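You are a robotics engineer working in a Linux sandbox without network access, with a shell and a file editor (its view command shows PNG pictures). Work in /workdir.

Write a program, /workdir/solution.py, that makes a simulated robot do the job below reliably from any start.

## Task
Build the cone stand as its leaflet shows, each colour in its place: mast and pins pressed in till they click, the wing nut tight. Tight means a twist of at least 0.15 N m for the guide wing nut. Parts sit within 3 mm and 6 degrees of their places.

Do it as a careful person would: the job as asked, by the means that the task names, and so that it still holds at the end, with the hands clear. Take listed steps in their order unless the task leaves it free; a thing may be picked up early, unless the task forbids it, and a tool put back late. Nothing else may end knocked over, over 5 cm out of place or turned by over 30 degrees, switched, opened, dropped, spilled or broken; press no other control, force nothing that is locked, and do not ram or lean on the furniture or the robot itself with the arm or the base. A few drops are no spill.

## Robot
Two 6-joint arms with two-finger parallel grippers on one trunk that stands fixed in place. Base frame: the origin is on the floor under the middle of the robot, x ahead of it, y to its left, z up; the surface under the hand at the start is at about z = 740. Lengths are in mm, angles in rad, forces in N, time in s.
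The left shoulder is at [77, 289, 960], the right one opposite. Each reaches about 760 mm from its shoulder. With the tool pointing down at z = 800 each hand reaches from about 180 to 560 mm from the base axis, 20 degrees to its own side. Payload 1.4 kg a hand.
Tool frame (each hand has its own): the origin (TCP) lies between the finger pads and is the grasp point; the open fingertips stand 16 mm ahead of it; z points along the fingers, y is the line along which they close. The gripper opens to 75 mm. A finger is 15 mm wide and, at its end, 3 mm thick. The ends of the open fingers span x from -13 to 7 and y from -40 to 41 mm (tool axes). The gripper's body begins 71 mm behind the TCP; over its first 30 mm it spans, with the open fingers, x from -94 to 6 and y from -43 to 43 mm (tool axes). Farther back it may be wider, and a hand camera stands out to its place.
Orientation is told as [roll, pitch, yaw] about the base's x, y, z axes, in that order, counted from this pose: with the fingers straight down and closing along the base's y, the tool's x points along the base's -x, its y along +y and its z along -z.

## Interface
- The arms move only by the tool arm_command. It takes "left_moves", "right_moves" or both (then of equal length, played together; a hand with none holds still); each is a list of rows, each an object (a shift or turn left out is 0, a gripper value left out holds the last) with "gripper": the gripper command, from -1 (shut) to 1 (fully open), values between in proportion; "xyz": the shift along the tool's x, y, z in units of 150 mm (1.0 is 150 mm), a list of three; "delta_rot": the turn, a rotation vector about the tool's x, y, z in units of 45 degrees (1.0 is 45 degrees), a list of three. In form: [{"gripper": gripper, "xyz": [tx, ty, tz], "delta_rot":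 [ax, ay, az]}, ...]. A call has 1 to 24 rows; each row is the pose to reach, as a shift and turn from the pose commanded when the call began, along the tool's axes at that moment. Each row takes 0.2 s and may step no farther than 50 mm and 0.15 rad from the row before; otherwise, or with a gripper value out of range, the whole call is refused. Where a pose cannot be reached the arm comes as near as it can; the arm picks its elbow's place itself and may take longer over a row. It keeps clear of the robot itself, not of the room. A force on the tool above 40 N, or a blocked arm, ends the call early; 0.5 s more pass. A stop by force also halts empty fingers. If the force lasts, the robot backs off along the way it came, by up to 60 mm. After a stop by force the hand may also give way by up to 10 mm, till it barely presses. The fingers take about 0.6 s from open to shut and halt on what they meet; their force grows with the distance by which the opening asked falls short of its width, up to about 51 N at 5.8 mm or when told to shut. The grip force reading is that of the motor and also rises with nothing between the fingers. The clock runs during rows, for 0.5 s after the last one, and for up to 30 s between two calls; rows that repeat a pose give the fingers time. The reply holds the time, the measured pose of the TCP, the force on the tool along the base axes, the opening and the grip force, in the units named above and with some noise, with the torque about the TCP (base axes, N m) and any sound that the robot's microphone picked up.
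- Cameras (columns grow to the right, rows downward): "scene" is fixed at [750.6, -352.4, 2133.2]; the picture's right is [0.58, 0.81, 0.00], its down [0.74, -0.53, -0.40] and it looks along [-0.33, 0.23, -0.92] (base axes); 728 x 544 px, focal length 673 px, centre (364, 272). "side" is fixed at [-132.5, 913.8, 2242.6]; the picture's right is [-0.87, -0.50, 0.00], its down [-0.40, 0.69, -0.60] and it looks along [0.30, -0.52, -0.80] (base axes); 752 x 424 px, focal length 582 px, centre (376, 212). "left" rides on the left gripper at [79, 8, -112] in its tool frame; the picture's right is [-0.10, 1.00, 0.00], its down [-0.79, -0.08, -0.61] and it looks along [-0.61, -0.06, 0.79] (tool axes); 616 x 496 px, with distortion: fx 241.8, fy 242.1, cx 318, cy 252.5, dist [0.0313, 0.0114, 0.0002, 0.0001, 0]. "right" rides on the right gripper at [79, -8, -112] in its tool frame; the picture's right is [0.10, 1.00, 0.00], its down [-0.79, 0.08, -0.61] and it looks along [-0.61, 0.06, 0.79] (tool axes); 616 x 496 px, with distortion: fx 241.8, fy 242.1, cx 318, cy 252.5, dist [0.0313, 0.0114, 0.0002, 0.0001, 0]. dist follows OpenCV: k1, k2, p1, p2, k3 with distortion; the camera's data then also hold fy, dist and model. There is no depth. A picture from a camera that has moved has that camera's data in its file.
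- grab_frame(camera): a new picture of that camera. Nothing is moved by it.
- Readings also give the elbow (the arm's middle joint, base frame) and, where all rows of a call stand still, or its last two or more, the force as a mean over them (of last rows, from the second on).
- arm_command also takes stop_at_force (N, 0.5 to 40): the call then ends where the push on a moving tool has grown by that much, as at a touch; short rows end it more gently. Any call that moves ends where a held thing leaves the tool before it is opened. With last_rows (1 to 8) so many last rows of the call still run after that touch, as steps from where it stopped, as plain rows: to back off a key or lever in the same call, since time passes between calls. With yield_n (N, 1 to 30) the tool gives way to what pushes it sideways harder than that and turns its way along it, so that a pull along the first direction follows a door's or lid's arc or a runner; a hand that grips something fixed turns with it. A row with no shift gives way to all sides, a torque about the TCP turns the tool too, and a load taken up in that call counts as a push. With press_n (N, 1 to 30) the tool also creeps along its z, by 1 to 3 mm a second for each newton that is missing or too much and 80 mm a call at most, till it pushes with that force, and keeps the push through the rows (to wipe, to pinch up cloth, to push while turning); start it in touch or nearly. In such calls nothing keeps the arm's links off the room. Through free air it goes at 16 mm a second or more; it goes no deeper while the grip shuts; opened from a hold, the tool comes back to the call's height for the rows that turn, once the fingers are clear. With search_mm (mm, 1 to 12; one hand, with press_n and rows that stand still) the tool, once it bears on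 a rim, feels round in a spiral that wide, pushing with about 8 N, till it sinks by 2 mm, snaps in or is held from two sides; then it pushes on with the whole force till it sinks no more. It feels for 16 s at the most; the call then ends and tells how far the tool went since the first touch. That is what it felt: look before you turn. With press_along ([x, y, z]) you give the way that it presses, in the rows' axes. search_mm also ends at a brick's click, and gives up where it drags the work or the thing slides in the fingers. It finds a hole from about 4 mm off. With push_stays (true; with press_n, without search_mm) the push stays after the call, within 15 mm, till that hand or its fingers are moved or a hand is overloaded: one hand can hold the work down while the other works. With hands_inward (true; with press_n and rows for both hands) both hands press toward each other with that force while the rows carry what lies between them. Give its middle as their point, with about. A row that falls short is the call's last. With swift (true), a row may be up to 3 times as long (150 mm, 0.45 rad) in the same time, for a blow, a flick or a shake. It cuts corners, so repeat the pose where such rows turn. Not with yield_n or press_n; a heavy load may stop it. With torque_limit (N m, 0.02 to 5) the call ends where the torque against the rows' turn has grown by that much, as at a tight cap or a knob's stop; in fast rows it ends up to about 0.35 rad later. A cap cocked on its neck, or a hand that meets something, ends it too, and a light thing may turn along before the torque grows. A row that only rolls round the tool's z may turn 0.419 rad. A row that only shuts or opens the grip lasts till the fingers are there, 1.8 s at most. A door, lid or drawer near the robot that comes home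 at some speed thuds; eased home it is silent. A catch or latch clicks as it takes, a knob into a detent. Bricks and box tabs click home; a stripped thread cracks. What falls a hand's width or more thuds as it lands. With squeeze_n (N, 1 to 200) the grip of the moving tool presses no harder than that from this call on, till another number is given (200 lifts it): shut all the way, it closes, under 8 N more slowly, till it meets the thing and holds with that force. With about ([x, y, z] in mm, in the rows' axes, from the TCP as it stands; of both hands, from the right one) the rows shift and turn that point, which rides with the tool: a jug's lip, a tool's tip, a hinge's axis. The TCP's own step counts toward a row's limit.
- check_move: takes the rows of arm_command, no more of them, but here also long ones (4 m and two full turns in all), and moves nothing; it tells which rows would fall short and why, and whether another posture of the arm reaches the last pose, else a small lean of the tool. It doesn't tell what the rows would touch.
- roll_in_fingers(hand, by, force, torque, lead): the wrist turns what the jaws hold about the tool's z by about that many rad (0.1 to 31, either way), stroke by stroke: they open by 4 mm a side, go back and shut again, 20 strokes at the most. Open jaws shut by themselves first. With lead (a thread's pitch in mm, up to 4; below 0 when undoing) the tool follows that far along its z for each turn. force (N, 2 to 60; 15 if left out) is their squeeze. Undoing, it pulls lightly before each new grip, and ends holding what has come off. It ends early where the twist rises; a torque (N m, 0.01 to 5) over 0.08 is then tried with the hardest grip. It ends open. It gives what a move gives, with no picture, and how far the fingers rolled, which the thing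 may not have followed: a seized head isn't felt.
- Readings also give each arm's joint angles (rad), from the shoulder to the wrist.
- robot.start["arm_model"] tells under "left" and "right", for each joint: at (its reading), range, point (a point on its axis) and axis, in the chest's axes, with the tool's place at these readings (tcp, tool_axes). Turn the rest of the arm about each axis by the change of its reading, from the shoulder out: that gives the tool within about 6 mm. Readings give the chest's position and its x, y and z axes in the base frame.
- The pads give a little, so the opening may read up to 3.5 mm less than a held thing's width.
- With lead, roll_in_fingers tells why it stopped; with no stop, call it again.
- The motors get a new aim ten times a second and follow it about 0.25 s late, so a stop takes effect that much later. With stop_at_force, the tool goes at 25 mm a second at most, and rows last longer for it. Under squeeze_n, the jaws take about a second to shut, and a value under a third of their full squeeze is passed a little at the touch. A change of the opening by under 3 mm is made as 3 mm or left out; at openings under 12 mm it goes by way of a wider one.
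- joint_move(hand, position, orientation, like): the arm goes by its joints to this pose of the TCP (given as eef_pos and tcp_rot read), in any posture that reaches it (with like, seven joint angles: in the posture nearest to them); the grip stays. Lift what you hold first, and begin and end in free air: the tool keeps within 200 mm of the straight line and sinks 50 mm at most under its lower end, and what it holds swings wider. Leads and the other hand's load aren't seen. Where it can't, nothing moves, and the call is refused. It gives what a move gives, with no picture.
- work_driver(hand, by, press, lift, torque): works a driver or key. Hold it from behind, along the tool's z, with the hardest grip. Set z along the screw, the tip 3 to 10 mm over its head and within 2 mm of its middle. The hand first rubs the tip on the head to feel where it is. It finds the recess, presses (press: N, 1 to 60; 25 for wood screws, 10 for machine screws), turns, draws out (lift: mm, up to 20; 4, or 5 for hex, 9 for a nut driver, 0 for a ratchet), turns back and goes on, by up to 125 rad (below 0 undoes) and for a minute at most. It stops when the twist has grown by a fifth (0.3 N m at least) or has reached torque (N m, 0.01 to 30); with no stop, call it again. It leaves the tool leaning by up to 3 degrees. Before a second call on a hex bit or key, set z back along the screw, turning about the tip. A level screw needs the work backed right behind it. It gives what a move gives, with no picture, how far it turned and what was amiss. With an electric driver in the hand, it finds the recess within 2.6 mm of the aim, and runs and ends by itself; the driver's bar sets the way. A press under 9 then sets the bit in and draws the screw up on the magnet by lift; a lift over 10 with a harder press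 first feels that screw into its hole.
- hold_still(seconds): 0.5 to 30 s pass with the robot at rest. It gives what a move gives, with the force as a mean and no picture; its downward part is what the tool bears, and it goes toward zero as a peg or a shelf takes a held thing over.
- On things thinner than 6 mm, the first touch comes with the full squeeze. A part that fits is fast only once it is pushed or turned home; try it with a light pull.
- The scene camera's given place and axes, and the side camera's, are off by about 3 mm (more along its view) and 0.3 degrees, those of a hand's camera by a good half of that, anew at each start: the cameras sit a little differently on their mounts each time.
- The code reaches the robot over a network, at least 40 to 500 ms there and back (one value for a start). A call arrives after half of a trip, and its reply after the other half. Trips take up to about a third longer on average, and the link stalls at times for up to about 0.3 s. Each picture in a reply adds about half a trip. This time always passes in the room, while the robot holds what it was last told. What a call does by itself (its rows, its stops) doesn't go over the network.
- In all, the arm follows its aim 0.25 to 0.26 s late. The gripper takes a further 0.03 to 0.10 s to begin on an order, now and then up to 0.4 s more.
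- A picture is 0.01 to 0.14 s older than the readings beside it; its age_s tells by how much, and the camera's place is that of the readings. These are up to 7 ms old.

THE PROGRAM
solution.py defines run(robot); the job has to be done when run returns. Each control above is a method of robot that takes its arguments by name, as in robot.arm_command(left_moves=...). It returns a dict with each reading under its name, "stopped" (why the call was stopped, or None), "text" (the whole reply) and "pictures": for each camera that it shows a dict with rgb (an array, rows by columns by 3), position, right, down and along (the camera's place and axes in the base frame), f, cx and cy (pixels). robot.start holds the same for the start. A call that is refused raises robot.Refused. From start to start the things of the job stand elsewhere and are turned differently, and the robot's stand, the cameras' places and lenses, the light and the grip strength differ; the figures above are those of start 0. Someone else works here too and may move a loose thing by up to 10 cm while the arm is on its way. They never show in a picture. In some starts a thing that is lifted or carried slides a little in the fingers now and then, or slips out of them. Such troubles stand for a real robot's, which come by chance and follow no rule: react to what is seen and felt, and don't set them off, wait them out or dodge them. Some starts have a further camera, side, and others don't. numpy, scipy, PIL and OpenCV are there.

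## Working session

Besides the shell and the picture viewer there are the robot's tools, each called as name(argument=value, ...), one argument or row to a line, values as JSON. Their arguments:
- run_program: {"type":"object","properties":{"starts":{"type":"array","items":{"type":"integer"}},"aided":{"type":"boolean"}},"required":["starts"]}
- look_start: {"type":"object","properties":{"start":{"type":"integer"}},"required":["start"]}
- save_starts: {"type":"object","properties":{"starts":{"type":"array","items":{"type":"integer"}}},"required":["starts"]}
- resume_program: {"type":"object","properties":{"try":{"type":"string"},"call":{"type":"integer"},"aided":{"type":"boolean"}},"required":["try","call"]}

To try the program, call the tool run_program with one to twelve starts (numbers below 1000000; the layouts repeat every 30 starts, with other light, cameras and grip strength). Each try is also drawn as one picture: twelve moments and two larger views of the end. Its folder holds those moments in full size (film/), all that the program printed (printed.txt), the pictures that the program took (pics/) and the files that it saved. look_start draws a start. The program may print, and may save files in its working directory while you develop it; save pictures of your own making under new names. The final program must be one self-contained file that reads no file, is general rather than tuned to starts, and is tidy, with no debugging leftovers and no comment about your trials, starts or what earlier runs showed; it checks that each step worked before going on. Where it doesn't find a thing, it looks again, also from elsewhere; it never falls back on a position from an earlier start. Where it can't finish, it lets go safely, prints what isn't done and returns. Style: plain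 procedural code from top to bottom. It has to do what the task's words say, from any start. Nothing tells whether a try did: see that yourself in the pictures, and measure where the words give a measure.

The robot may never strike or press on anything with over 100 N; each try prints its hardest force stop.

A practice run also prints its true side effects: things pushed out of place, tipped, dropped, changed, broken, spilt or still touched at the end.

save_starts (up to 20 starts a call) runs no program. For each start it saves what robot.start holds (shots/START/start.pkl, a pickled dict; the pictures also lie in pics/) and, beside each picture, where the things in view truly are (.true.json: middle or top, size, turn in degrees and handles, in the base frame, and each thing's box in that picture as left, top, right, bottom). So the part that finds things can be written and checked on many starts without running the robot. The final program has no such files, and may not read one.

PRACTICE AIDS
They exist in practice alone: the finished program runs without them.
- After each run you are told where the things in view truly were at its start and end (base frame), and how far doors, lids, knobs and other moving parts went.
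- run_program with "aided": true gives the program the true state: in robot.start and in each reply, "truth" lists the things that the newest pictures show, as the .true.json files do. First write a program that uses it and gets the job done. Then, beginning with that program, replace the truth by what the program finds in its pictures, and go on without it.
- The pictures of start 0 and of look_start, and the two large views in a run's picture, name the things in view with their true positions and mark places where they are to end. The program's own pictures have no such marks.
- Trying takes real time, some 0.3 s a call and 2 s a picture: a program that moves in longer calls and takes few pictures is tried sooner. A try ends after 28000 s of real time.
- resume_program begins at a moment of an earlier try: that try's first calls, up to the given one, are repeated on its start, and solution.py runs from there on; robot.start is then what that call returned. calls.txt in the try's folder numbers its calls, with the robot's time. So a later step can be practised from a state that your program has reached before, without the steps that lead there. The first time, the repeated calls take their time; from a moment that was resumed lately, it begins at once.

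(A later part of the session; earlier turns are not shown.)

```bash
cd /workdir; sed -n 400,740p src/c_*.py
```

```text
def edge_match(picture, shape, poses, blur=0):
    """For each pose, up to 1, whether the shape's edges are there."""
    views = inverse(picture.pose) @ poses
    samples, facing = outline(shape, inverse(views)[:, :3, 3], 1 + len(shape.edges) // 160)
    points = apply(views, samples[..., :3])
    pixels = project(picture, points)
    along = project(picture, apply(views, samples[..., :3] + samples[..., 3:])) - pixels
    length = np.linalg.norm(along, axis=-1) + 1e-6
    edge = read_at(grain(picture, blur), pixels)
    agrees = (edge[..., 0] * (along[..., 1] ** 2 - along[..., 0] ** 2) - 2 * edge[..., 1] * along[..., 0] * along[..., 1])
    weight = facing * np.sqrt(length)
    counts = weight * in_sight(picture, points, pixels) * ~read_at(picture.taken, pixels)
    return np.sum(counts * np.clip(agrees / length ** 2, -0.3, 1), 1) / (weight.sum(1) + 1e-6)


def mark_taken(picture, things):
    """Marks the pixels that these things account for. A deck stays free but for its edges."""
    taken = np.zeros(picture.depth.shape, np.uint8)
    for thing in things:
        view = inverse(picture.pose) @ pose(thing)
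        if thing.model.deck:
            samples, facing = outline(thing.model, inverse(view)[:3, 3])
            ends = apply(view, samples[facing, None, :3] + samples[facing, None, 3:] * np.array([[-0.5], [0.5]]))
            cv2.polylines(taken, project(picture, ends[ends[:, 0, Z] > 20]).round().astype(np.int32), False, 1, 2)
        for _, corners in thing.model.solids[bool(thing.model.deck):]:
            points = apply(view, corners + 8 * (thing.kind in ROUGH) * np.sign(corners - corners.mean(0)))
            if points[:, Z].min() > 20:
                hull = cv2.convexHull(project(picture, points).round().astype(np.int32))
                cv2.fillConvexPoly(taken, hull, 1)
                cv2.polylines(taken, [hull], True, 1, 2)
    picture.taken = taken > 0


def blur_for(picture, place, spread):
    """The blur that suits a search with this spread in mm."""
    pixels = spread * picture.lens.f[0] / np.linalg.norm(place - picture.pose[:3, 3])
    return (0, 1, 2, 4, 8)[np.searchsorted((1.2, 2.5, 5, 10), pixels)]


def match(pictures, shape, poses, spread=0.0):
    scores = 0
    for picture in pictures:
        blur = blur_for(picture, poses[0, :3, 3], spread)
        scores += in_lots(lambda lot: 0.5 * colour_match(picture, shape, lot, blur // 2) + edge_match(picture, shape, lot, blur), poses)
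    return scores / len(pictures)


def climb(score, spread, rounds=6, count=120):
    """The step, drawn ever more narrowly from this spread (a matrix), that scores best."""
    best = np.zeros(len(spread))
    for scale in np.geomspace(1, 0.06, rounds):
        steps = best + scale * world.random.normal(size=(count, spread.shape[1])) @ spread.T
        steps[0] = best
        scores = score(steps, scale)
        order = np.argsort(-scores)
        best = steps[order[:1 if scale < 0.07 else 4]].mean(0)
    return best, scores[order[0]]


def root(cov):
    values, vectors = np.linalg.eigh(cov)
    return vectors * np.sqrt(np.maximum(values, 0))


def nudge(rows, step):
    """Corrects the filter's values, not its doubts, so that these rows make that step."""
    correct(world.cov @ rows.T @ np.linalg.lstsq(rows @ world.cov @ rows.T, step, rcond=1e-12)[0])


def aim_roughly(picture):
    """Finds the pose of a camera that may be off by many pixels."""
    rows = sway(picture.camera)
    spread = root(rows @ world.cov @ rows.T)
    angle = np.linalg.norm(spread[3:5]) + np.linalg.norm(spread[:2]) / 400
    if angle * picture.lens.f[0] < 5:
        return
    mark_taken(picture, ())
    marks = [(thing, inverse(picture.pose) @ pose(thing)) for thing in known()
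             if thing.kind not in ('table', 'pin', 'washer', 'nut') and thing.model.paint]

    def score(steps, scale):
        cameras = picture.pose @ inverse(step_pose(steps))
        return sum(match([picture], thing.model, cameras @ view, 0.6 * scale * angle * np.linalg.norm(view[:3, 3]))
                   for thing, view in marks)

    nudge(rows, climb(score, spread, rounds=7, count=200)[0])
    picture.pose = pose(picture.camera)


def home_in(thing, pictures, sigmas, about=np.eye(4)):
    """If the thing matches the pictures clearly better close by, moves it there and loosens its pose. Returns the best match."""
    start = pose(thing) @ about
    for picture in pictures:
        mark_taken(picture, ())
    reach = np.linalg.norm(sigmas[:3]) + 0.5 * np.linalg.norm(sigmas[3:]) * thing.model.radius

    def score(steps, scale):
        return (match(pictures, thing.model, start @ step_pose(steps) @ inverse(about), 0.4 * reach * scale)
                - 0.004 * np.sum(np.square(steps / (sigmas + 1e-9)), 1))

    step, best = climb(score, np.diag(sigmas), rounds=8)
    gain = best - score(np.zeros((1, 6)), 0.06)[0]
    log('  home', thing.kind, '%.2f gain %.2f' % (best, gain), step / doubt(1, 1))
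    if gain > 0.08:
        thing.local = thing.local @ about @ step_pose(step) @ inverse(about)
        loosen(thing, 0.6 * sigmas, about)
    return best


def edge_peaks(picture, pixels, normals, reach):
    """Offsets and strengths of the three clearest edges along each normal."""
    steps = np.arange(-2 * reach - 4, 2 * reach + 5) * 0.5
    profile = 0
    for aside in (-1, 0, 1):
        at = (pixels[:, None] + steps[:, None] * normals[:, None] + aside * normals[:, None, ::-1] * (-1, 1)).astype(np.float32)
        profile = profile + cv2.remap(picture.rgb, at[..., 0], at[..., 1], cv2.INTER_CUBIC, borderMode=cv2.BORDER_REPLICATE) / 3
    taps = np.arange(-3, 4) * 0.5
    kernel = taps * np.exp(-taps ** 2 / 0.845)
    slope = np.linalg.norm(cv2.filter2D(profile, -1, (kernel / (kernel @ taps))[None].astype(np.float32)), axis=2)[:, 3:-3]
    before, here, after = slope[:, :-2], slope[:, 1:-1], slope[:, 2:]
    peaks = np.where((here > before) & (here >= after), here, 0)
    offsets = steps[4:-4] + 0.25 * (before - after) / np.minimum(before - 2 * here + after, -1e-6)
    order = np.argsort(-peaks, 1)[:, :3]
    return np.take_along_axis(offsets, order, 1), np.take_along_axis(peaks, order, 1)


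def trace(sight):
    """Pixels, normals and weights of a sight's samples, and how they move with the thing's pose."""
    view = sight.view @ step_pose(sight.step)
    points = sight.samples[:, :3]
    seen = apply(view, points)
    pixels = project(sight.picture, seen)
    along = project(sight.picture, apply(view, points + sight.samples[:, 3:])) - pixels
    normals = unit(along[:, ::-1] * (1, -1))
    moves = np.stack([np.sum((project(sight.picture, seen + 0.01 * axis) - pixels) * normals, 1) / 0.01
                      for axis in view[:3, :3].T], 1)
    sight.pixels, sight.normals, sight.weights = pixels, normals, np.minimum(np.linalg.norm(along, axis=1) / 2, 1)
    sight.moves = np.hstack([moves, np.cross(points, moves)])


def sights_of(picture, things):
    """The edges that the picture should show, thing by thing."""
    eye = picture.pose[:3, 3]
    marks = [(thing, pose(thing), sway(thing), np.eye(4)) for thing in things]
    arm = world.arms.get(picture.name)
    if arm and not arm.load and arm.opening > 20:
        marks += [(tip, pose(arm.tool), sway(arm.tool), tip.local) for tip in arm.fingers]
    sights = []
    for thing, T, rows, inner in marks:
        view = inverse(picture.pose) @ T
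        samples, facing = outline(thing.model, inverse(view @ inner)[:3, 3])
        samples = np.hstack([apply(inner, samples[:, :3]), samples[:, 3:] @ inner[:3, :3].T])
        if thing.kind != 'finger':
            seen = apply(view, samples[:, :3])
            facing &= in_sight(picture, seen, project(picture, seen)) & (abs(apply(T, samples[:, :3])[:, Z] - TABLE + 14) > 15.3)
        if facing.sum() >= 8:
            sights.append(Record(picture=picture, thing=thing, view=view, samples=samples[facing], step=np.zeros(6),
                                 rows=rows - carry_over(view) @ sway(picture.camera), points=apply(T, samples[facing, :3])))
    if not sights:
        return []
    points = np.vstack([sight.points for sight in sights])
    covered = np.any([hidden_by(thing, eye, points, 0.4) for thing in known()], 0)
    for sight, lost in zip(sights, np.split(covered, np.cumsum([len(sight.points) for sight in sights]))):
        sight.samples = sight.samples[~lost]
    return [sight for sight in sights if len(sight.samples) >= 8]


def sight_floor(sight):
    """The doubt that stays however many samples agree, since light and blur shift whole edges."""
    centre = sight.samples[:, :3].mean(0)
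    ray = centre - inverse(sight.view)[:3, 3]
    distance = np.linalg.norm(ray)
    spread = sight.pixels - sight.pixels.mean(0)
    size, width = np.sqrt(np.mean(spread ** 2)) + 1, np.mean(abs(np.sum(spread * sight.normals, 1))) + 1
    axes = shift(*centre)
    axes[:3, :3] = np.linalg.svd(ray[None])[2][::-1].T
    axes[:3, X] *= np.linalg.det(axes[:3, :3])
    across = distance / sight.picture.lens.f[0]
    floor = carry_over(inverse(axes)) * 0.2 * np.array([across, across, distance / width, 2 / size, 2 / size, 0.7 / size])
    return floor @ floor.T


def fit(pictures, things=None, trial=False):
    """Fits the filter to pictures of one moment, unless it is a trial. Returns for each thing how well and how much it was seen."""
    things = known() if things is None else things
    sights = [sight for picture in pictures for sight in sights_of(picture, [t for t in things if t.kind not in ROUGH])]
    if not sights:
        return {}
    rows = np.vstack([sight.rows for sight in sights])
    prior = rows @ world.cov @ rows.T
    for i, sight in enumerate(sights):
        sight.block = slice(6 * i, 6 * i + 6)
        trace(sight)
        prior[sight.block, sight.block] += sight_floor(sight)
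        sight.spread = np.sqrt(np.sum(sight.moves @ prior[sight.block, sight.block] * sight.moves, 1)).clip(0.5, 5)
        sight.trusted = True
    scales = [scale for scale in (1, 0.6, 0.35, 0.2) if scale * max(sight.spread.max() for sight in sights) > 0.8] + [0, 0]
    for last, scale in enumerate(scales, 1 - len(scales)):
        for sight in sights:
            trace(sight)
            sight.kernel = np.maximum(scale * sight.spread, 0.55)[:, None]
            offsets, strengths = edge_peaks(sight.picture, sight.pixels, sight.normals, int(2 * sight.kernel.max() + 1.5))
            sight.offsets = offsets + (sight.moves @ sight.step)[:, None]
            sight.merits = np.clip((strengths - 3) / 10, 0, 1) * strengths / np.maximum(strengths[:, :1], 1e-6)
        for _ in range(3):
            certainty, pull = np.zeros(prior.shape), np.zeros(len(prior))
            for sight in sights:
                odds = sight.merits * np.exp(-0.5 * ((sight.offsets - (sight.moves @ sight.step)[:, None]) / sight.kernel) ** 2)
                odds /= odds.sum(1, keepdims=True) + 0.1
                sight.quality = odds.sum(1) @ sight.weights / (sight.weights.sum() + 1e-6)
                sight.trusted &= last < 0 or sight.quality > 0.33
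                weights = sight.trusted * 0.3 * sight.weights / sight.kernel[:, 0] ** 2
                certainty[sight.block, sight.block] = sight.moves.T @ (sight.moves * (weights * odds.sum(1))[:, None])
                pull[sight.block] = sight.moves.T @ (weights * np.sum(odds * sight.offsets, 1))
            system = np.eye(len(prior)) + certainty @ prior
            lever = np.linalg.solve(system, pull)
            for sight in sights:
                sight.step = prior[sight.block] @ lever
    if not trial:
        gain = world.cov @ rows.T
        correct(gain @ lever)
        world.cov -= gain @ np.linalg.solve(system, certainty) @ gain.T
        world.cov = (world.cov + world.cov.T) / 2
    verdicts = {}
    for picture in pictures:
        picture.pose, picture.sights = pose(picture.camera), [sight for sight in sights if sight.picture is picture]
    for sight in sights:
        good, amount = verdicts.get(sight.thing, (0, 0))
        verdicts[sight.thing] = (good + sight.quality * sight.weights.sum(), amount + sight.weights.sum())
    return {thing: (good / (amount + 1e-6), amount) for thing, (good, amount) in verdicts.items()}


ROUGH = ('table', 'leaflet', 'neighbours', 'trunk')


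# ---------------------------------------------------------------- searching

def floor_under(points, without=None):
    """The height of the table, or of the deck that lies on it, under these points."""
    height = np.full(points.shape[:-1], TABLE)
    for thing in known():
        if thing.model.deck and thing is not without:
            half_x, half_y, top = thing.model.deck
            local = apply(inverse(pose(thing)), points)
            height = np.where((abs(local[..., X]) < half_x) & (abs(local[..., Y]) < half_y), TABLE + top, height)
    return height


def laid_down(thing, poses):
    """The poses, raised or lowered till the thing touches what is under it."""
    skin = apply(poses, thing.model.skin)
    floor = TABLE if thing.model.deck or thing.kind in ROUGH else floor_under(skin, thing)
    return shift(z=np.max(floor - skin[..., Z], -1) - 30 * (thing.kind == 'table')) @ poses


def on_table(points, beyond=0.0):
    local = apply(inverse(pose(known('table')[0])), points)
    return (abs(local[..., X] - 415) < 407 + beyond) & (abs(local[..., Y] + 437) < 429 + beyond)


def search(thing, pictures, centre, radius, rests=None, yaws=None, seeds=6):
    """Looks for the thing lying about. Returns guesses (score, pose, doubts), the best one first."""
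    shape = thing.model
    centred = shift(*-shape.middle)
    pitch = float(np.clip(shape.radius / 9, 3, 12)) if thing.kind not in ('mast', 'guide', 'rack', 'pin') else 5.0
    x, y = np.meshgrid(*[np.arange(-r, r + 1, pitch) for r in np.broadcast_to(radius, 2)])
    places = np.c_[x.ravel(), y.ravel(), 0 * x.ravel()] + (*centre[:2], 0)
    fixture = shape.deck or thing.kind in ROUGH
    places = places if fixture else places[on_table(places, 15 * (pictures[-1].name != 'scene'))]
    places[:, Z] = TABLE if fixture else floor_under(places, thing)
    for picture in pictures:
        mark_taken(picture, [other for other in known() if other is not thing and other.kind not in ('table', 'neighbours')
                             and not (other.kind == 'rack' and thing.kind in ('mast', 'guide'))])
    found = []
    for rest in (shape.rests if rests is None else rests) if len(places) else ():
        period = 2 * np.pi / (1 if abs(rest[Z, Z]) < 0.999 else shape.repeats or 1e9)
        turns = np.arange(0, period, np.clip(1.3 * pitch / shape.radius, 3 * DEG, 20 * DEG)) if yaws is None else yaws
        lying = shift(z=-apply(rest @ centred, shape.skin)[:, Z].min() - 30 * (thing.kind == 'table')) @ rest @ centred
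        height = (lying @ np.r_[shape.middle, 1])[Z]
        fits = 0
        for picture in pictures:
            points = apply(inverse(picture.pose), places + (0, 0, height))
            pixels = project(picture, points)
            size = int(np.clip(0.3 * shape.radius * picture.lens.f[0] / np.abs(points[:, Z]).mean(), 2, 12))
            hints = cv2.dilate(likeness(picture, next(iter(shape.paint)), 1) * ~picture.taken, np.ones((size, size)))
            fits = fits + read_at(hints, pixels) * in_sight(picture, points, pixels)
        likely = places if fixture else places[fits > 0.4 * fits.max()]
        likely = likely[world.random.permutation(len(likely))[:6000]]
        for yaw in turns if len(likely) else ():
            poses = shift(*likely.T) @ turn(Z, yaw) @ lying
            scores = in_lots(lambda lot: sum(colour_match(picture, shape, lot, blur_for(picture, likely[0], pitch / 2), 24)
                                             for picture in pictures), poses)
            poses = poses[np.argsort(-scores)[:30 + 8000 // len(turns)]]
            scores = match(pictures, shape, poses, pitch / 2)
            found += [(scores[i], poses[i].copy(), rest, height) for i in np.argsort(-scores)[:3 + 40 // len(turns)]]
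    chosen = []
    for _, T, rest, height in sorted(found, key=lambda entry: -entry[0]):
        if len(chosen) < seeds and all(mismatch(shape, T, other) > 0.35 * min(shape.radius, 60) for other, _, _ in chosen):
            chosen.append((T, rest, height))
    return sorted((settle_guess(thing, pictures, *guess, pitch) for guess in chosen), key=lambda entry: -entry[0])


def mismatch(shape, A, B):
    """How far apart two poses of a shape are."""
    return np.linalg.norm(apply(A, shape.skin[::5]) - apply(B, shape.skin[::5]), axis=1).mean()


def settle_guess(thing, pictures, T, rest, height, pitch):
    """Refines a guess. A thing may lean where it lies at the edge of a deck."""
    shape = thing.model
    middle = shift(*apply(T, shape.middle[None])[0])
    around = floor_under(apply(T, shape.skin[None] + 4 * round_about(4)[:, None]), thing)
    leans = np.ptp(around) > 0 and not shape.deck and thing.kind not in ('mast', *ROUGH)
    spread = doubt((0.7 * pitch, 0.7 * pitch, 0), (10 * leans, 10 * leans, np.clip(50 * pitch / shape.radius, 2, 12)))

    def poses(steps):
        return laid_down(thing, middle @ step_pose(steps) @ inverse(middle) @ T)

    def score(steps, scale):
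        tried = poses(steps)
        centres = apply(tried, shape.middle[None])[:, 0]
        propped = np.maximum(centres[:, Z] - height - floor_under(centres, thing), 0) * leans
        unusual = 0.1 * (rest is not shape.rests[0] and thing.kind != 'nut')
        return match(pictures, shape, tried, 0.7 * pitch * scale) - unusual - 0.005 * propped - 0.08 * np.hypot(steps[:, 3], steps[:, 4])

    step, best = climb(score, np.diag(spread), rounds=12 if leans else 6)
    tilted = np.hypot(step[3], step[4]) > 5 * DEG
    step[3:5] *= tilted
    T = poses(step[None])[0]
    lean = 6 if tilted else 3 if leans or thing.kind == 'nut' else 0.15
    sigmas = doubt((2, 2, 0.1 + lean / 4), (lean, lean, np.clip(150 / shape.radius, 1, 6)))
    return best, T, np.concatenate([np.sqrt(T[:3, :3].T ** 2 @ half ** 2) for half in (sigmas[:3], sigmas[3:])])
```

```bash
cd /workdir; cat src/h_*.py; cat dev/job.py; cat dev/w.py
```

```text
# ---------------------------------------------------------------- the wing nut
# No hand can stand upright over the stud, so the hand leans and swings round it, a quarter of a turn at a time.

THREAD = 1.0
ROUND_WINGS = 48.0
SNUG, TIGHT = 0.28, 0.42  # N m as read, the friction of the joints included
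STEM = handling(grips([(-48, 0, 4), (-34, 0, 4)], STEEP, 9, 12, 8, best=40)
                + grips([(-75, -60, 4), (-75, 60, 4)], STEEP, 9, 14, 8, yaws=(90, 270), best=40, cost=0.3), spins(1), 200, 0, 0)


def about_stud(seat, tool, angles):
    """The tool's poses as it turns about the stud."""
    return seat_pose(seat) @ turn(Z, angles) @ inverse(seat_pose(seat)) @ tool


def start_thread(seat):
    """Sets the nut on the stud and turns it in as far as the wrist goes. A light pull tells whether the thread has taken."""
    seat.turns = dict.fromkeys(SIDE, spins(36))
    seat.moves = [shift(z=8), shift(z=21), turn(Z, -20 * DEG) @ shift(z=5), turn(Z, -40 * DEG) @ shift(z=5)]
    arm = take(seat)
    hover(arm, seat)
    watch(arm)
    make_way(arm)
    for aside in ASIDE:
        aim(arm, seat, 11, aside, 0.6)
        checkpoint('aimed')
        sink(arm, seat, aside, 3, 5)
        tools = about_stud(seat, pose(arm.tool), -np.arange(0, 91, 5) * DEG)
        tools = tools[np.cumprod(reach_room(arm, tools) > 0.02) > 0]
        tools = tools[np.cumprod(hand_gaps(arm, tools, arm.opening, (arm.load, *known('washer', 'mast'))) > 0) > 0]
        if len(tools):
            play(arm, joints_at(arm, tools), touching=True, force=3)
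        push(arm, 0)
        low = offset_from(seat, arm.load)
        glide(arm, shift(z=7) @ pose(arm.tool), 3, touching=True)
        log('PULL', 5 * len(tools), low, offset_from(seat, arm.load))
        if offset_from(seat, arm.load)[Z] < low[Z] + 3.5:
            arm.load.built = True
            attach(let_go(arm), seat.parent)
            return
    raise Trouble('the nut does not take the thread')


def turning_tools(seat, pitch, yaws):
    """The tool's poses with the fingers on both sides of the nut, and their lower corners just over the washer."""
    return shift(*seat_pose(seat)[:3, 3]) @ turn(Z, yaws) @ tool_pose((8, 0, 2.5), 0, pitch) @ shift(-6, 0, -16)


def plan_strokes(nut, seat):
    """The arm and pitch for the longest stroke, up to a quarter of a turn, and the yaws along it."""
    yaws, plans = np.arange(120, -121, -5) * DEG, []
    for arm in world.arms.values():
        for pitch in np.arange(35, 71, 2.5) * DEG:
            tools = turning_tools(seat, pitch, yaws)
            room = reach_room(arm, tools)
            gaps = np.zeros(len(yaws))
            if (room > 0.02).any():
                gaps[room > 0.02] = hand_gaps(arm, tools[room > 0.02], ROUND_WINGS, (nut,), other=False)
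            costs = np.where(gaps > 0, 0.08 / (abs(room) + 0.03) + 2 / (abs(gaps) + 2), np.inf)
            plans += [(costs[i:i + count].max() + (19 - count) / 2 + abs(pitch - 0.9) + world.variety * world.random.random(),
                       arm, pitch, yaws[i:i + count]) for count in range(9, 20) for i in range(len(yaws) - count)]
    cost, arm, pitch, yaws = min(plans, key=lambda plan: plan[0])
    if np.isinf(cost):
        raise Trouble('no hand gets round the nut')
    log('STROKES', arm.hand, '%.2f' % cost, pitch / DEG, yaws[[0, -1]] / DEG)
    return arm, pitch, yaws


def yaw_of(arm):
    across = pose(arm.tool)[:3, Y]
    return np.arctan2(-across[X], across[Y])


def twist_on(arm, seat):
    """The torque with which the nut holds the hand back."""
    return (arm.moment + np.cross((pose(arm.tool) - seat_pose(seat))[:3, 3] / 1000, arm.force))[Z]


def release_nut(arm):
    """Fingers that have met over the hub are lifted out from between the wings before they open."""
    if arm.opening < 1.5:
        glide(arm, shift(z=18) @ pose(arm.tool), 6)
    set_grip(arm, ROUND_WINGS)


def grip_nut(arm, tool, squeeze):
    """Returns whether the fingers have found the nut, if need be a little lower down."""
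    for drop in (0, 1.5, 3):
        settle(arm, shift(z=-drop) @ tool, np.zeros(3), np.array([2.5, 2.5, 1.3]), 3)
        set_grip(arm, 0, squeeze_n=squeeze)
        if arm.opening > 1.5:
            return True
        release_nut(arm)
    return False


def tighten(arm, seat, tool_at, last, enough):
    """Turns on little by little, in the hardest grip, as long as the nut is stiff. Returns whether it is tight."""
    set_grip(arm, 0, squeeze_n=200)
    twists = [0.0]
    for yaw in np.arange(yaw_of(arm) - DEG, last - 3 * DEG, -1.5 * DEG):
        play(arm, joints_at(arm, tool_at(np.array([yaw, yaw]))), touching=True)
        twists.append(twist_on(arm, seat))
        log('   twist %.2f at %.1f of %.1f w %.1f' % (twists[-1], yaw_of(arm) / DEG, yaw / DEG, arm.opening))
        if np.mean(twists[-2:]) > enough:
            return True
        if len(twists) > 5 and np.mean(twists[-3:]) < 0.17:
            break
    return False


def stroke(arm, seat, tool_at, last, firm, enough):
    """Turns the nut to the last yaw, more slowly in a firm grip, or till it is tight. Returns whether it is."""
    for _ in range(8):
        if yaw_of(arm) < last + 4 * DEG or arm.opening < 1.5:
            break
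        yaws = np.unique(np.maximum(yaw_of(arm) - (2 if firm else 5) * DEG * np.arange(1, 20), last))[::-1]
        reply = play(arm, joints_at(arm, tool_at(np.r_[yaws, yaws[-1]])), touching=True, torque_limit=0.18)
        log('   stroke w %.1f twist %.2f at %.0f of %.0f' % (arm.opening, twist_on(arm, seat), yaw_of(arm) / DEG, last / DEG), firm, reply['stopped'])
        if 'torque grew' in reply['text'] or twist_on(arm, seat) > 0.24:
            firm = True
            if tighten(arm, seat, tool_at, last, enough):
                return True
    return False


def find_on_stud(nut, seat, picture):
    """Finds how high the nut stands and how it is turned."""
    tried = (shift(z=np.arange(0, 9, 0.5))[:, None] @ turn(Z, np.arange(0, 180, 6) * DEG)).reshape(-1, 4, 4)
    mark_taken(picture, ())
    scores = edge_match(picture, nut.model, seat_pose(seat) @ tried, 1)
    put(nut, seat.local @ tried[scores.argmax()], doubt(0.5, (1, 1, 5)), seat.parent)
    log('ON STUD %.2f' % scores.max(), show(tried[scores.argmax()]))


def guide_skew(picture):
    """Follows the guide, which rises and turns under the nut. Returns how far it is turned on the base."""
    guide, = known('guide')
    loosen(guide, doubt(0, (0.5, 2, 2)))
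    home_in(guide, [picture], doubt(0.1, (1, 3, 4)))
    fit([picture], [thing for thing in known() if thing.kind != 'nut'])
    log('GUIDE', show(inverse(pose(world.base)) @ pose(guide)), sig(guide, world.base))
    return pose_step(inverse(pose(world.base)) @ pose(guide))[5]


def straighten(seat):
    """Turns the guide back till its bar lies along the row of cones."""
    guide, = known('guide')
    for caution in (1, 0.5, 0):
        holds = {hand: holds_at(arm, guide, pose(guide), STEM.picks, [shift(z=5)], STEM.poses, STEM.openings, caution)
                 for hand, arm in world.arms.items()}
        hold = best_hold(guide, holds, holds, STEM)
        if hold:
            break
    else:
        raise Trouble('no hand gets to the guide')
    close_on(hold)
    start, turned = pose(hold.arm.tool), 0.0
    for _ in range(9):
        skew = guide_skew(photograph(hold.arm.hand)[0])
        if abs(skew) < 0.6 * DEG:
            break
        turned -= np.clip(skew, -2 * DEG, 2 * DEG)
        glide(hold.arm, about_stud(seat, start, turned), touching=True)
    push(hold.arm, 0)
    draw_back(hold.arm, STEM.openings[hold.grip])


def turn_down(nut, seat, enough):
    """A light grip runs the nut down, and a firm one turns it on till its twist is enough. Returns the guide's skew."""
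    arm, pitch, yaws = plan_strokes(nut, seat)
    wings = np.arctan2(pose(nut)[Y, X], pose(nut)[X, X])
    first = yaws[np.argmin(np.maximum(abs(np.sin(2 * (yaws[:-3] - wings))), 0.3))]
    free_turns = offset_from(seat, nut)[Z] / THREAD - 2

    def tool_at(angles):
        return turning_tools(seat, pitch, angles)

    make_way(arm)
    arm.opening = ROUND_WINGS
    travel(arm, joints_at(arm, shift(z=28) @ tool_at(first)), ROUND_WINGS)
    review(photograph(arm.hand))
    glide(arm, tool_at(first), 6)
    checkpoint('round')
    for count in range(60):
        if count % 2 == 0:
            guide_skew(photograph(arm.hand)[0])
        if not grip_nut(arm, tool_at(first), 12 if free_turns > 0 else 200):
            nut.built = False
            lose(nut, 'is no longer on the stud')
        tight = stroke(arm, seat, tool_at, yaws[-1], free_turns <= 0, enough)
        if tight:
            checkpoint('tight')
            push(arm, 0)
        release_nut(arm)
        if tight:
            break
        free_turns, first = free_turns - (first - yaw_of(arm)) / (2 * np.pi), yaws[0]
        play(arm, joints_at(arm, tool_at(np.r_[np.linspace(yaw_of(arm), first, 14)[1:], first])))
    picture, = photograph(arm.hand)
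    skew = guide_skew(picture)
    find_on_stud(nut, seat, picture)
    glide(arm, shift(z=28) @ pose(arm.tool), 6)
    if not tight or offset_from(seat, nut)[Z] > 3:
        raise Trouble('the nut is not tight on the washer')
    return skew


def screw_on(seat):
    """The nut drags the guide round till it clamps it, so the guide is straightened once the nut is snug."""
    nut = next(thing for thing in world.things if thing.kind == 'nut')
    if not nut.built:
        start_thread(seat)
    checkpoint('started')
    for enough in (SNUG, TIGHT, TIGHT, TIGHT):
        if abs(turn_down(nut, seat, enough)) > (2 if enough == TIGHT else 1) * DEG:
            straighten(seat)
        elif enough == TIGHT:
            return nut
    raise Trouble('the guide does not stay straight')
_do,_set_up,_survey=do,set_up,survey
def do(*s):
    DEV.k+=1
    if DEV.k<=len(world.done): return world.done[DEV.k-1]
    log('STEP',s[1]); r=_do(*s); world.done.append(r); checkpoint('done '+s[1]); return r
def set_up(robot):
    if not hasattr(world,'base'): _set_up(robot)
def survey():
    if not hasattr(world,'done'): _survey(); world.done=[]; checkpoint('survey')
def body(robot):
    DEV.k=0; DEV.cap=1500; real_run(robot)


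# ================================================================ development wrapper
import pickle, io, zlib, base64, time, traceback, os
np.set_printoptions(precision=2, suppress=True, linewidth=200)
class _P(pickle.Pickler):
    def persistent_id(s, o):
        if o is Record: return 'Record'
        if o is world.robot: return 'robot'
        if isinstance(o, Record):
            for k, m in MODELS.items():
                if o is m: return 'M' + k
    def reducer_override(s, o):
        return (Record, (), o.__dict__) if isinstance(o, Record) else NotImplemented
class _U(pickle.Unpickler):
    def persistent_load(s, i): return Record if i == 'Record' else s.robot if i == 'robot' else MODELS[i[1:]]
def dump_world():
    b = io.BytesIO(); _P(b).dump(world.__dict__); return zlib.compress(b.getvalue(), 1)
def load_world(data, robot):
    u = _U(io.BytesIO(zlib.decompress(data))); u.robot = robot; world.__dict__.clear(); world.__dict__.update(u.load())
class _Tape:
    f = None
    def append(s, e):
        if s.f: pickle.dump(e, s.f); s.f.flush()
        if s.f and s.f.tell() > 35e6: s.k = getattr(s, 'k', 0) + 1; s.f = open(f'tape{s.k:02d}.pkl', 'wb')
DEV = Record(n=0, lines=[], tape=_Tape(), shots=True, truth=None, t0=time.process_time(), last=None, w0=time.time())
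def log(*a): DEV.lines.append(f'[{DEV.n}] ' + ' '.join(str(x) for x in a))
def checkpoint(name=''):
    open(f'ck_{DEV.n:04d}.bin', 'wb').write(dump_world()); log('CHECKPOINT', name, 'cpu %.0f wall %.0f' % (time.process_time() - DEV.t0, time.time() - DEV.w0), 'MB', __import__('resource').getrusage(0).ru_maxrss // 1024); flush()
def flush():
    open('log.txt', 'w').write('\n'.join(DEV.lines) + '\n')
class Spy:
    def __init__(s, r): s.r, s.start, s.Refused = r, r.start, r.Refused
    def __getattr__(s, name):
        def call(**k):
            DEV.n += 1
            if DEV.n > getattr(DEV, 'cap', 1150): raise RuntimeError('call cap')
            try: rep = getattr(s.r, name)(**k)
            except s.Refused as e:
                log('REFUSED', name, e); DEV.tape.append((name, k, str(e))); raise
            DEV.truth = rep.get('truth', DEV.truth)
            DEV.tape.append((name, k, {a: ({c: {**p, 'rgb': cv2.imencode('.png', p['rgb'], [cv2.IMWRITE_PNG_COMPRESSION, 1])[1]} for c, p in v.items()} if a == 'pictures' else v) for a, v in rep.items()}))
            if name != 'grab_frame' and 'left_eef_pos' in rep:
                DEV.last = rep
                for h in SIDE:
                    if h + '_moves' in k or k.get('hand') == h:
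                        extra = [l for l in rep['text'].split('\n') if not l.startswith(('left_', 'right_', 'chest', 't:', 'left joints', 'right joints', 'stops so far'))]
                        log('   ', h[0], len(k.get(h + '_moves', ())), {a: (np.round(v, 2).tolist() if a != 'hand' else v) for a, v in k.items() if not a.endswith('_moves')} or '', 't', rep['t'], rep[h + '_eef_pos'], 'F', rep[h + '_ft_force'], 'M', rep[h + '_moment'], 'w', rep[h + '_width'], rep[h + '_finger_force'], *extra)
            return rep
        return call
_fit = fit
def fit(pictures, things=None, trial=False):
    v = _fit(pictures, things, trial)
    for p in pictures:
        if DEV.shots and not trial: cv2.imwrite(f'o{DEV.n:04d}_{p.name}.jpg', drawn(p, 1.5), [cv2.IMWRITE_JPEG_QUALITY, 85])
        if not getattr(DEV, 'keep', 0): p.sights = []
    if trial: return v
    log('  fit', '+'.join(p.name for p in pictures), ' '.join(f'{t.kind[:4]}:{q:.2f}/{a:.0f}' for t, (q, a) in v.items() if t.kind != 'finger' and (q < 0.55 or things is not None or t is getattr(world, 'work', None))))
    return v
def dev_main(robot, body, saved=None):
    spy = Spy(robot); DEV.tape.f = open('tape.pkl', 'wb'); DEV.tape.append((robot.start, saved, []))
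    try:
        if saved:
            DEV.n = saved[0]; load_world(base64.b64decode(saved[1]), spy)
        body(spy)
    except Exception:
        tb = traceback.format_exc(); print(tb[-700:]); log(tb)
    try: checkpoint('end')
    except Exception: flush()
def list_things():
    for t in world.things: log(t.kind, None if t.local is None else show(pose(t)), sig(t, world.base) if t.local is not None else '')
```

```bash
cd /workdir; grep -n "STEP nut" -A400 runs/039_start101/log.txt | grep -v "^\S* \s* [lr] [0-9]" | cut -c1-170 | head -90; ls runs/039_start101 | grep -v "^o0" | tr '\n' ' '; cat shots/11/*scene*.true.json 2>/dev/null | head -5; ls shots/11 shots/11/pics
```

```text
1458:[777] STEP nut
1459-[778]   fit scene wash:0.88/13
1460-[778] HUNT nut
1464-[782]   fit scene wash:0.88/15
1466-[784]   fit right 
1468-[786]   fit right 
1470-[788]   fit right whit:0.53/54 pad:0.52/37
1472-[790]   fit right 
1474-[792]   fit right whit:0.23/16
1476-[794]   fit right 
1477-[794]   fit right nut:0.41/102
1480-[797]   fit right base:0.77/82 boar:0.86/170 rack:0.74/339 dish:0.85/39 whit:0.50/74 pin:0.85/9 pad:0.74/32 pad:0.77/4
1481-[797]   home nut 0.38 gain 0.23 [ 0.21  0.43  0.18 -5.62 -5.51 16.19]
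1482-[797]   fit right nut:0.02/99
1484-[799]   fit right base:0.33/36 dish:0.11/17
1485-[799]   fit right nut:0.46/125
1487-[801]   fit right base:0.83/82 boar:0.90/168 rack:0.87/59 mast:0.78/52 guid:0.85/89 dish:0.86/9 dish:0.88/48 dish:0.90/32 gold:0.70/25 blue:0.77/154 whit:0.69/129 pi
1488-[801]   home nut 0.40 gain 0.12 [  0.21  -1.46   0.24 -13.34  -5.7   -9.24]
1489-[801]   fit right nut:0.34/114
1492-[804]   fit right 
1493-[804]   fit right nut:0.60/62
1496-[807]   fit right base:0.77/62 boar:0.85/74
1497-[807]   home nut 0.41 gain 0.21 [ 0.27 -0.74  0.04 10.42 19.17 -7.29]
1498-[807]   fit right nut:0.52/65
1501-[810]   fit right pad:0.48/40 pad:0.11/18
1502-[810]   fit right nut:0.51/101
1505-[813]   fit right base:0.84/116 boar:0.89/114 rack:0.82/411 dish:0.89/23 dish:0.87/36 dish:0.87/24 gold:0.82/25 blue:0.82/50 whit:0.77/101 pad:0.64/35 pad:0.83/17 pa
1506-[813]   home nut 0.35 gain 0.20 [-0.97 -1.86  2.31  8.21  7.79 -3.4 ]
1507-[813]   fit right nut:0.10/83
1511-[817]   fit right whit:0.46/159
1516-[822]   fit left blue:0.54/145 pad:0.54/24 pad:0.36/31
1517-[822]   fit left nut:0.65/30
1521-[826]   fit right base:0.77/208 mast:0.81/54 guid:0.87/202 dish:0.89/14 dish:0.90/29 gold:0.71/99 blue:0.62/133 coll:0.80/84 pad:0.85/26 pad:0.84/21
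1522-[826]   home nut 0.31 gain 0.24 [ 0.35 -1.05 -0.64 12.97  9.56 -8.76]
1523-[826]   fit right nut:0.47/29
1525-[828]   fit right 
1529-[832]   fit left pad:0.47/36 pad:0.26/27
1533-[836]   fit right 
1537-[840]   fit right 
1541-[844]   fit left 
1543-[846]   fit left gold:0.21/24 pad:0.52/20
1544-[846]   fit left nut:0.56/48
1547-[849]   fit left base:0.70/154 dish:0.90/12 coll:0.90/33
1548-[849]   home nut 0.26 gain 0.20 [-0.76 -1.34 -0.52  2.43 -7.87 22.16]
1549-[849]   fit left nut:0.50/54
1551-[851]   fit left blue:0.52/29 pad:0.49/38 pad:0.42/8
1553-[853]   fit left 
1555-[855]   fit left whit:0.42/11
1557-[857]   fit left 
1558-[857]   fit left 
1561-[860]   fit left 
1562-[860]   home nut 0.37 gain 0.16 [ 0.2  -0.18 -0.01  6.04 11.12  7.65]
1563-[860]   fit left 
1565-[862]   fit left gold:0.54/29
1567-[864]   fit left 
1568-[864] TROUBLE no nut is to be seen
1569-[864] CHECKPOINT trouble cpu 144 wall 3441 MB 243
1570-[865]   fit scene wash:0.86/15
1571-[865] HUNT nut
1575-[869]   fit scene wash:0.87/15
1578-[872]   fit right 
1580-[874]   fit right 
1582-[876]   fit right 
1584-[878]   fit right 
1586-[880]   fit right 
1587-[880]   fit right nut:0.42/114
1590-[883]   fit right base:0.82/141 boar:0.90/99 rack:0.77/353 dish:0.89/15 dish:0.89/49 dish:0.89/21 gold:0.85/51 blue:0.80/64 whit:0.71/75 pad:0.77/35 pad:0.81/14 pad:
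1591-[883]   home nut 0.34 gain 0.23 [-0.18 -0.17  0.15 -8.11 15.27 12.36]
1592-[883]   fit right nut:0.08/90
1594-[885]   fit right 
1596-[887]   fit right base:0.41/35 dish:0.13/15
1597-[887]   fit right nut:0.50/124
1599-[889]   fit right base:0.85/116 boar:0.88/143 rack:0.75/266 dish:0.78/14 dish:0.88/38 dish:0.87/20 gold:0.84/46 blue:0.82/61 whit:0.78/70 pad:0.74/21 pad:0.84/11 pad
1600-[889]   home nut 0.42 gain 0.23 [ -0.61  -0.79   0.38  -2.41 -14.02  19.  ]
1601-[889]   fit right nut:0.34/124
1604-[892]   fit right 
1605-[892]   fit right 
1608-[895]   fit right base:0.76/182 mast:0.78/95 guid:0.81/93 dish:0.90/20 dish:0.90/13 gold:0.71/16 coll:0.89/87 pad:0.79/13 wash:0.77/11
1609-[895]   home nut 0.22 gain 0.27 [-0.42 -0.11 -0.42 15.13 12.43  8.3 ]
1610-[895]   fit right 
1613-[898]   fit right whit:0.42/27 coll:0.47/10
1614-[898]   fit right nut:0.47/125
1617-[901]   fit right base:0.86/65 boar:0.91/57 rack:0.74/380 guid:0.69/147 dish:0.87/15 dish:0.91/32 dish:0.86/20 gold:0.76/52 blue:0.72/64 whit:0.50/97 pad:0.63/33 pad
1618-[901]   home nut 0.26 gain 0.13 [-3.28 -1.28  0.   -1.21  0.48 10.78]
1619-[901]   fit right nut:0.29/77
1624-[906]   fit right 
1629-[911]   fit left pad:0.53/24 pad:0.45/31
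1630-[911]   fit left nut:0.64/17
1633-[914]   fit right base:0.77/192 mast:0.73/61 guid:0.84/248 dish:0.89/23 dish:0.91/23 gold:0.61/80 blue:0.67/83 coll:0.87/81 pad:0.80/16 pad:0.80/17
1634-[914]   home nut 0.17 gain 0.25 [  1.59   0.53   1.17 -22.54  -7.62   1.94]
calls.txt ck_0017.bin ck_0043.bin ck_0057.bin ck_0076.bin ck_0085.bin ck_0097.bin ck_0121.bin ck_0136.bin ck_0157.bin ck_0212.bin ck_0228.bin ck_0249.bin ck_0266.bin ck_0281.bin ck_0300.bin ck_0315.bin ck_0335.bin ck_0359.bin ck_0377.bin ck_0389.bin ck_0408.bin ck_0419.bin ck_0436.bin ck_0458.bin ck_0478.bin ck_0491.bin ck_0510.bin ck_0524.bin ck_0540.bin ck_0553.bin ck_0569.bin ck_0586.bin ck_0604.bin ck_0624.bin ck_0643.bin ck_0657.bin ck_0677.bin ck_0694.bin ck_0738.bin ck_0749.bin ck_0768.bin ck_0777.bin ck_0864.bin ck_0952.bin ck_1036.bin ck_1119.bin ck_1206.bin ck_1291.bin ck_1381.bin ck_1455.bin ck_1456.bin film film.png log.txt o1003_left.jpg o1007_right.jpg o1011_right.jpg o1015_left.jpg o1017_left.jpg o1020_left.jpg o1022_left.jpg o1024_left.jpg o1026_left.jpg o1028_left.jpg o1031_left.jpg o1033_left.jpg o1036_left.jpg o1037_scene.jpg o1041_scene.jpg o1043_right.jpg o1045_right.jpg o1047_right.jpg o1049_right.jpg o1051_right.jpg o1053_right.jpg o1055_right.jpg o1057_right.jpg o1059_right.jpg o1062_right.jpg o1066_right.jpg o1068_right.jpg o1072_right.jpg o1077_left.jpg o1080_right.jpg o1084_left.jpg o1088_right.jpg o1092_right.jpg o1096_left.jpg o1098_left.jpg o1101_left.jpg o1104_left.jpg o1107_left.jpg o1109_left.jpg o1111_left.jpg o1114_left.jpg o1116_left.jpg o1119_left.jpg o1120_scene.jpg o1124_scene.jpg o1126_right.jpg o1128_right.jpg o1130_right.jpg o1132_right.jpg o1134_right.jpg o1136_right.jpg o1139_right.jpg o1141_right.jpg o1143_right.jpg o1146_right.jpg o1149_right.jpg o1152_right.jpg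 o1154_right.jpg o1158_right.jpg o1163_left.jpg o1166_left.jpg o1169_right.jpg o1173_left.jpg o1177_right.jpg o1181_right.jpg o1185_left.jpg o1187_left.jpg o1190_left.jpg o1192_left.jpg o1194_left.jpg o1196_left.jpg o1198_left.jpg o1201_left.jpg o1203_left.jpg o1206_left.jpg o1207_scene.jpg o1211_scene.jpg o1213_right.jpg o1215_right.jpg o1217_right.jpg o1219_right.jpg o1221_right.jpg o1223_right.jpg o1225_right.jpg o1227_right.jpg o1229_right.jpg o1231_right.jpg o1234_right.jpg o1237_right.jpg o1242_right.jpg o1248_left.jpg o1251_left.jpg o1254_right.jpg o1258_left.jpg o1262_right.jpg o1266_right.jpg o1270_left.jpg o1272_left.jpg o1274_left.jpg o1277_left.jpg o1279_left.jpg o1281_left.jpg o1283_left.jpg o1286_left.jpg o1288_left.jpg o1291_left.jpg o1292_scene.jpg o1296_scene.jpg o1298_right.jpg o1300_right.jpg o1302_right.jpg o1304_right.jpg o1306_right.jpg o1308_right.jpg o1311_right.jpg o1313_right.jpg o1315_right.jpg o1318_right.jpg o1321_right.jpg o1324_right.jpg o1327_right.jpg o1331_right.jpg o1336_left.jpg o1339_left.jpg o1342_right.jpg o1346_left.jpg o1350_right.jpg o1354_right.jpg o1358_left.jpg o1360_left.jpg o1363_left.jpg o1366_left.jpg o1369_left.jpg o1371_left.jpg o1373_left.jpg o1376_left.jpg o1378_left.jpg o1381_left.jpg o1382_scene.jpg o1386_scene.jpg o1388_right.jpg o1390_right.jpg o1392_right.jpg o1394_right.jpg o1396_right.jpg o1398_right.jpg o1401_right.jpg o1403_right.jpg o1405_right.jpg o1408_right.jpg o1411_right.jpg o1414_right.jpg o1416_right.jpg o1421_right.jpg o1426_left.jpg o1430_right.jpg o1432_right.jpg o1436_left.jpg o1439_left.jpg o1443_right.jpg o1447_right.jpg o1451_left.jpg o1453_left.jpg o1455_left.jpg pics printed.txt solution.py tape.pkl tape01.pkl tape02.pkl tape03.pkl tape04.pkl tape05.pkl shots/11:
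pics
start.pkl

shots/11/pics:
000_left.json
000_left.png
000_left.true.json
000_right.json
000_right.png
000_right.true.json
000_scene.json
000_scene.png
000_scene.true.json
000_side.json
000_side.png
000_side.true.json
```

```bash
cd /workdir; cat dev/rp.py dev/sheet.py dev/sub.py dev/tr.sh; ls dev
```

```text
"""offline: load sources + wrapper; ck(path) restores a checkpoint; Tape replays a run"""
import sys,glob,os,pickle
g=sys.modules['__main__'].__dict__
for f in sorted(glob.glob('/workdir/src/[a-z]_*.py'))+['/workdir/dev/draw.py','/workdir/dev/w.py']:
    exec(compile(open(f).read(),f,'exec'),g)
exec('''
class Refused(Exception): pass
class Done(BaseException): pass
def untape(rep):
    if isinstance(rep,str): raise Refused(rep)
    return {**rep,'pictures':{c:{**p,'rgb':cv2.imdecode(p['rgb'],1)} for c,p in rep.get('pictures',{}).items()}}
class Tape:
    Refused=Refused
    def __init__(s,run,at=None):
        s.start,s.saved,s.tape=__import__('tape').read_tape(run); s.first=s.saved[0] if s.saved else 0; s.i=0 if at is None else at-s.first
    def reply(s,n): return untape(s.tape[n-1-s.first][2])
    def picture(s,n):
        (name,data),=s.reply(n)['pictures'].items(); return develop(name,data)
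    def __getattr__(s,name):
        def call(**k):
            if s.i>=len(s.tape) or s.tape[s.i][0]!=name: print('tape ends/diverges at',s.i+s.first+1,name); raise Done
            s.i+=1; return untape(s.tape[s.i-1][2])
        return call
def ck(path):
    run=os.path.dirname(path); n=int(path[-8:-4]); t=Tape(run,n); DEV.n=n; load_world(open(path,'rb').read(),Spy(t)); os.makedirs('/tmp/rp',exist_ok=True); os.chdir('/tmp/rp'); return t
def out(): print('\\n'.join(l[:230] for l in DEV.lines)); DEV.lines.clear()
''',g)
exec('''
class Still:
    Refused=Refused; start={}
def ck0(path): DEV.n=int(path[-8:-4]); DEV.shots=False; load_world(open(path,'rb').read(),Still())
''',g)
"""sheet.py out cols scale run:n ... : overlay pictures side by side (turned upright for hand cameras)"""
import sys,glob,cv2,numpy as np
out,cols,sc=sys.argv[1],int(sys.argv[2]),float(sys.argv[3]); ims=[]; run=None
for a in sys.argv[4:]:
    if ':' in a: run,a=a.split(':')
    f=glob.glob(f'/workdir/runs/{run}/o{int(a):04d}_*.jpg')[0]; im=cv2.imread(f)
    if 'scene' not in f: im=im[::-1,::-1]
    im=cv2.resize(im,(int(616*sc),int(496*sc)),interpolation=cv2.INTER_AREA); cv2.putText(im,f'{run[-3:]}:{a}',(4,16),0,0.55,(0,0,255),2); ims.append(im)
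while len(ims)%cols: ims.append(0*ims[0])
cv2.imwrite(out,np.vstack([np.hstack(ims[i:i+cols]) for i in range(0,len(ims),cols)]))
def sub(p,*pairs):
    p='/workdir/src/'+[f for f in __import__('os').listdir('/workdir/src') if f.startswith(p)][0] if len(p)==1 else p
    s=open(p).read()
    for a,b in zip(pairs[::2],pairs[1::2]):
        assert s.count(a)==1,(p,a,s.count(a)); s=s.replace(a,b)
    open(p,'w').write(s)
#!/bin/bash
# tr.sh run pattern before after [max]
grep -v "      off\|CHECKPOINT" /workdir/runs/$1/log.txt | grep -m ${5:-9} -B$3 -A$4 "$2" | sed 's/ t [0-9.]* / /; s/; the commanded pose.*//' | cut -c1-190
all30.sh
ba.py
c1.py
c10.pkl
c10.py
c11.py
c12.py
c13.py
c14.py
c15.py
c2.py
c3.pkl
c3.py
c4.py
c5.py
c6.py
c7.py
c8.py
c9.py
cam.py
cam0.pkl
cam15.pkl
cam3.pkl
crop.py
draw.py
e1.py
e2.py
e3.py
job.py
k0.py
k1.py
kin.py
lib0.py
lib1.py
lib2.py
m1.png
m2.png
m3.png
mk.py
mock.py
mock2.py
models0.py
mont.py
nutset.py
o0.txt
o15.txt
o3.txt
off.py
p1.py
par.sh
plan.py
plot.py
rp.py
rs.py
s1.py
s10.py
s2.py
s3.py
s4.py
s5.py
s6.py
s7.py
s8.py
s9.py
sheet.py
slides.py
src_bak_2115
sub.py
t.py
t1.py
t2.py
tab.py
tab2.py
tape.py
tr.sh
truth.py
tune.py
v13.pkl
v21.pkl
vis.py
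w.py
x0.py
x1.py
x10.py
x11.py
x12.py
x13.py
x14.py
x15.py
x16.py
x17.py
x2.py
x3.py
x4.py
x40.py
x5.py
x6.py
x7.py
x8.py
x9.py
```

```bash
cd /workdir; python3 dev/sheet.py /tmp/s.png 3 1.0 039_start101:782 784 786 788 790 792; cat dev/crop.py; cat dev/nutset.py | head -40
```

```text
"""crop.py run out cols size scale n[:x,y,z] ... : raw pictures of these calls, cropped round a base-frame point (default: the TCP), upright"""
import sys,pickle,cv2,numpy as np
sys.path.insert(0,'/workdir/dev'); from mont import mont
run,out,cols,size,sc=sys.argv[1],sys.argv[2],int(sys.argv[3]),int(sys.argv[4]),float(sys.argv[5])
start,saved,tape=__import__('tape').read_tape(run); first=saved[0] if saved else 0; ims=[]; P=None
for a in sys.argv[6:]:
    n,*p=a.split(':'); n=int(n)
    if p: P=np.array(p[0].split(','),float) if p[0] else None
    while tape[n-1-first][0]!='grab_frame': n+=1
    (name,d),=tape[n-1-first][2]['pictures'].items(); im=cv2.imdecode(d['rgb'],1)[...,::-1]
    if P is None: c=(d['cx'],d['cy']+5)
    else:
        v=np.array([d['right'],d['down'],d['along']])@(P-d['position']); c=(d['cx']+d['f']*v[0]/v[2],d['cy']+d['f']*v[1]/v[2])
    im=cv2.getRectSubPix(np.ascontiguousarray(im),(size,size),(float(c[0]),float(c[1])))
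    if d['down'][2]>0: im=im[::-1,::-1]
    im=cv2.resize(im,None,fx=sc,fy=sc,interpolation=cv2.INTER_CUBIC); cv2.putText(im,f'{n} {name}',(3,14),0,0.5,(0,255,255),1); ims.append(im)
cv2.imwrite(out,mont(ims,cols))
import re,glob
R='/workdir/runs/'
def replay(ckp,run,n):
    ck(ckp); t=Tape(run)
    for m in range(t.first+1,n+1):
        name,k,rep=t.tape[m-1-t.first]
        if name!='grab_frame': note(t.reply(m))
    p=t.picture(n); fit([p],[x for x in known() if x.kind!='nut']); return p
def crop(p,thing,half=36,scale=3,c=None):
    c=project(p,apply(inverse(p.pose),middle_of(thing)[None] if c is None else c[None]))[0].astype(int); im=drawn(p,scale,[thing],labels=False)
    im=cv2.copyMakeBorder(im,*[half*scale]*4,cv2.BORDER_CONSTANT); return im[c[1]*scale:(c[1]+2*half)*scale,c[0]*scale:(c[0]+2*half)*scale]
def grid(ims,cols):
    ims=ims+[0*ims[0]]*(-len(ims)%cols); cv2.imwrite('/tmp/a.png',np.vstack([np.hstack(ims[i:i+cols]) for i in range(0,len(ims),cols)]))
SET=[('a',R+'026_start0/ck_0135.bin',R+'027_start0',140,(301,47,747)),('a',R+'026_start0/ck_0135.bin',R+'027_start0',142,(301,47,747)),('a',R+'026_start0/ck_0135.bin',None,135,(301,47,747)),
     ('b',R+'024_start0/ck_0114.bin',R+'025_start0',116,(508,-400,747)),('b',R+'024_start0/ck_0114.bin',R+'025_start0',118,(508,-400,747)),('b',R+'024_start0/ck_0114.bin',None,114,(508,-400,747))]
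for d in sorted(glob.glob(R+'029_start*')):
    if not os.path.exists(d+'/tape.pkl'): continue
    L=open(d+'/log.txt').read(); cands=[np.array(c.split(),float) for c in re.findall(r'cand \S+ \[(.*?)\]',L)]
    for n,i in re.findall(r'\[(\d+)\] CHECKPOINT (?:look|more) (\d)',L): SET.append((d.split('start')[1]+'_'+i,f'{d}/ck_{int(n):04d}.bin',None,int(n),cands[int(i)]))
def get(e):
    name,c,r,n,centre=e
    p=replay(c,r,n) if r else ck(c).picture(n)
    nut,=[t for t in world.things if t.kind=='nut']; nut.local=None; return p,nut,np.array(centre,float)
```

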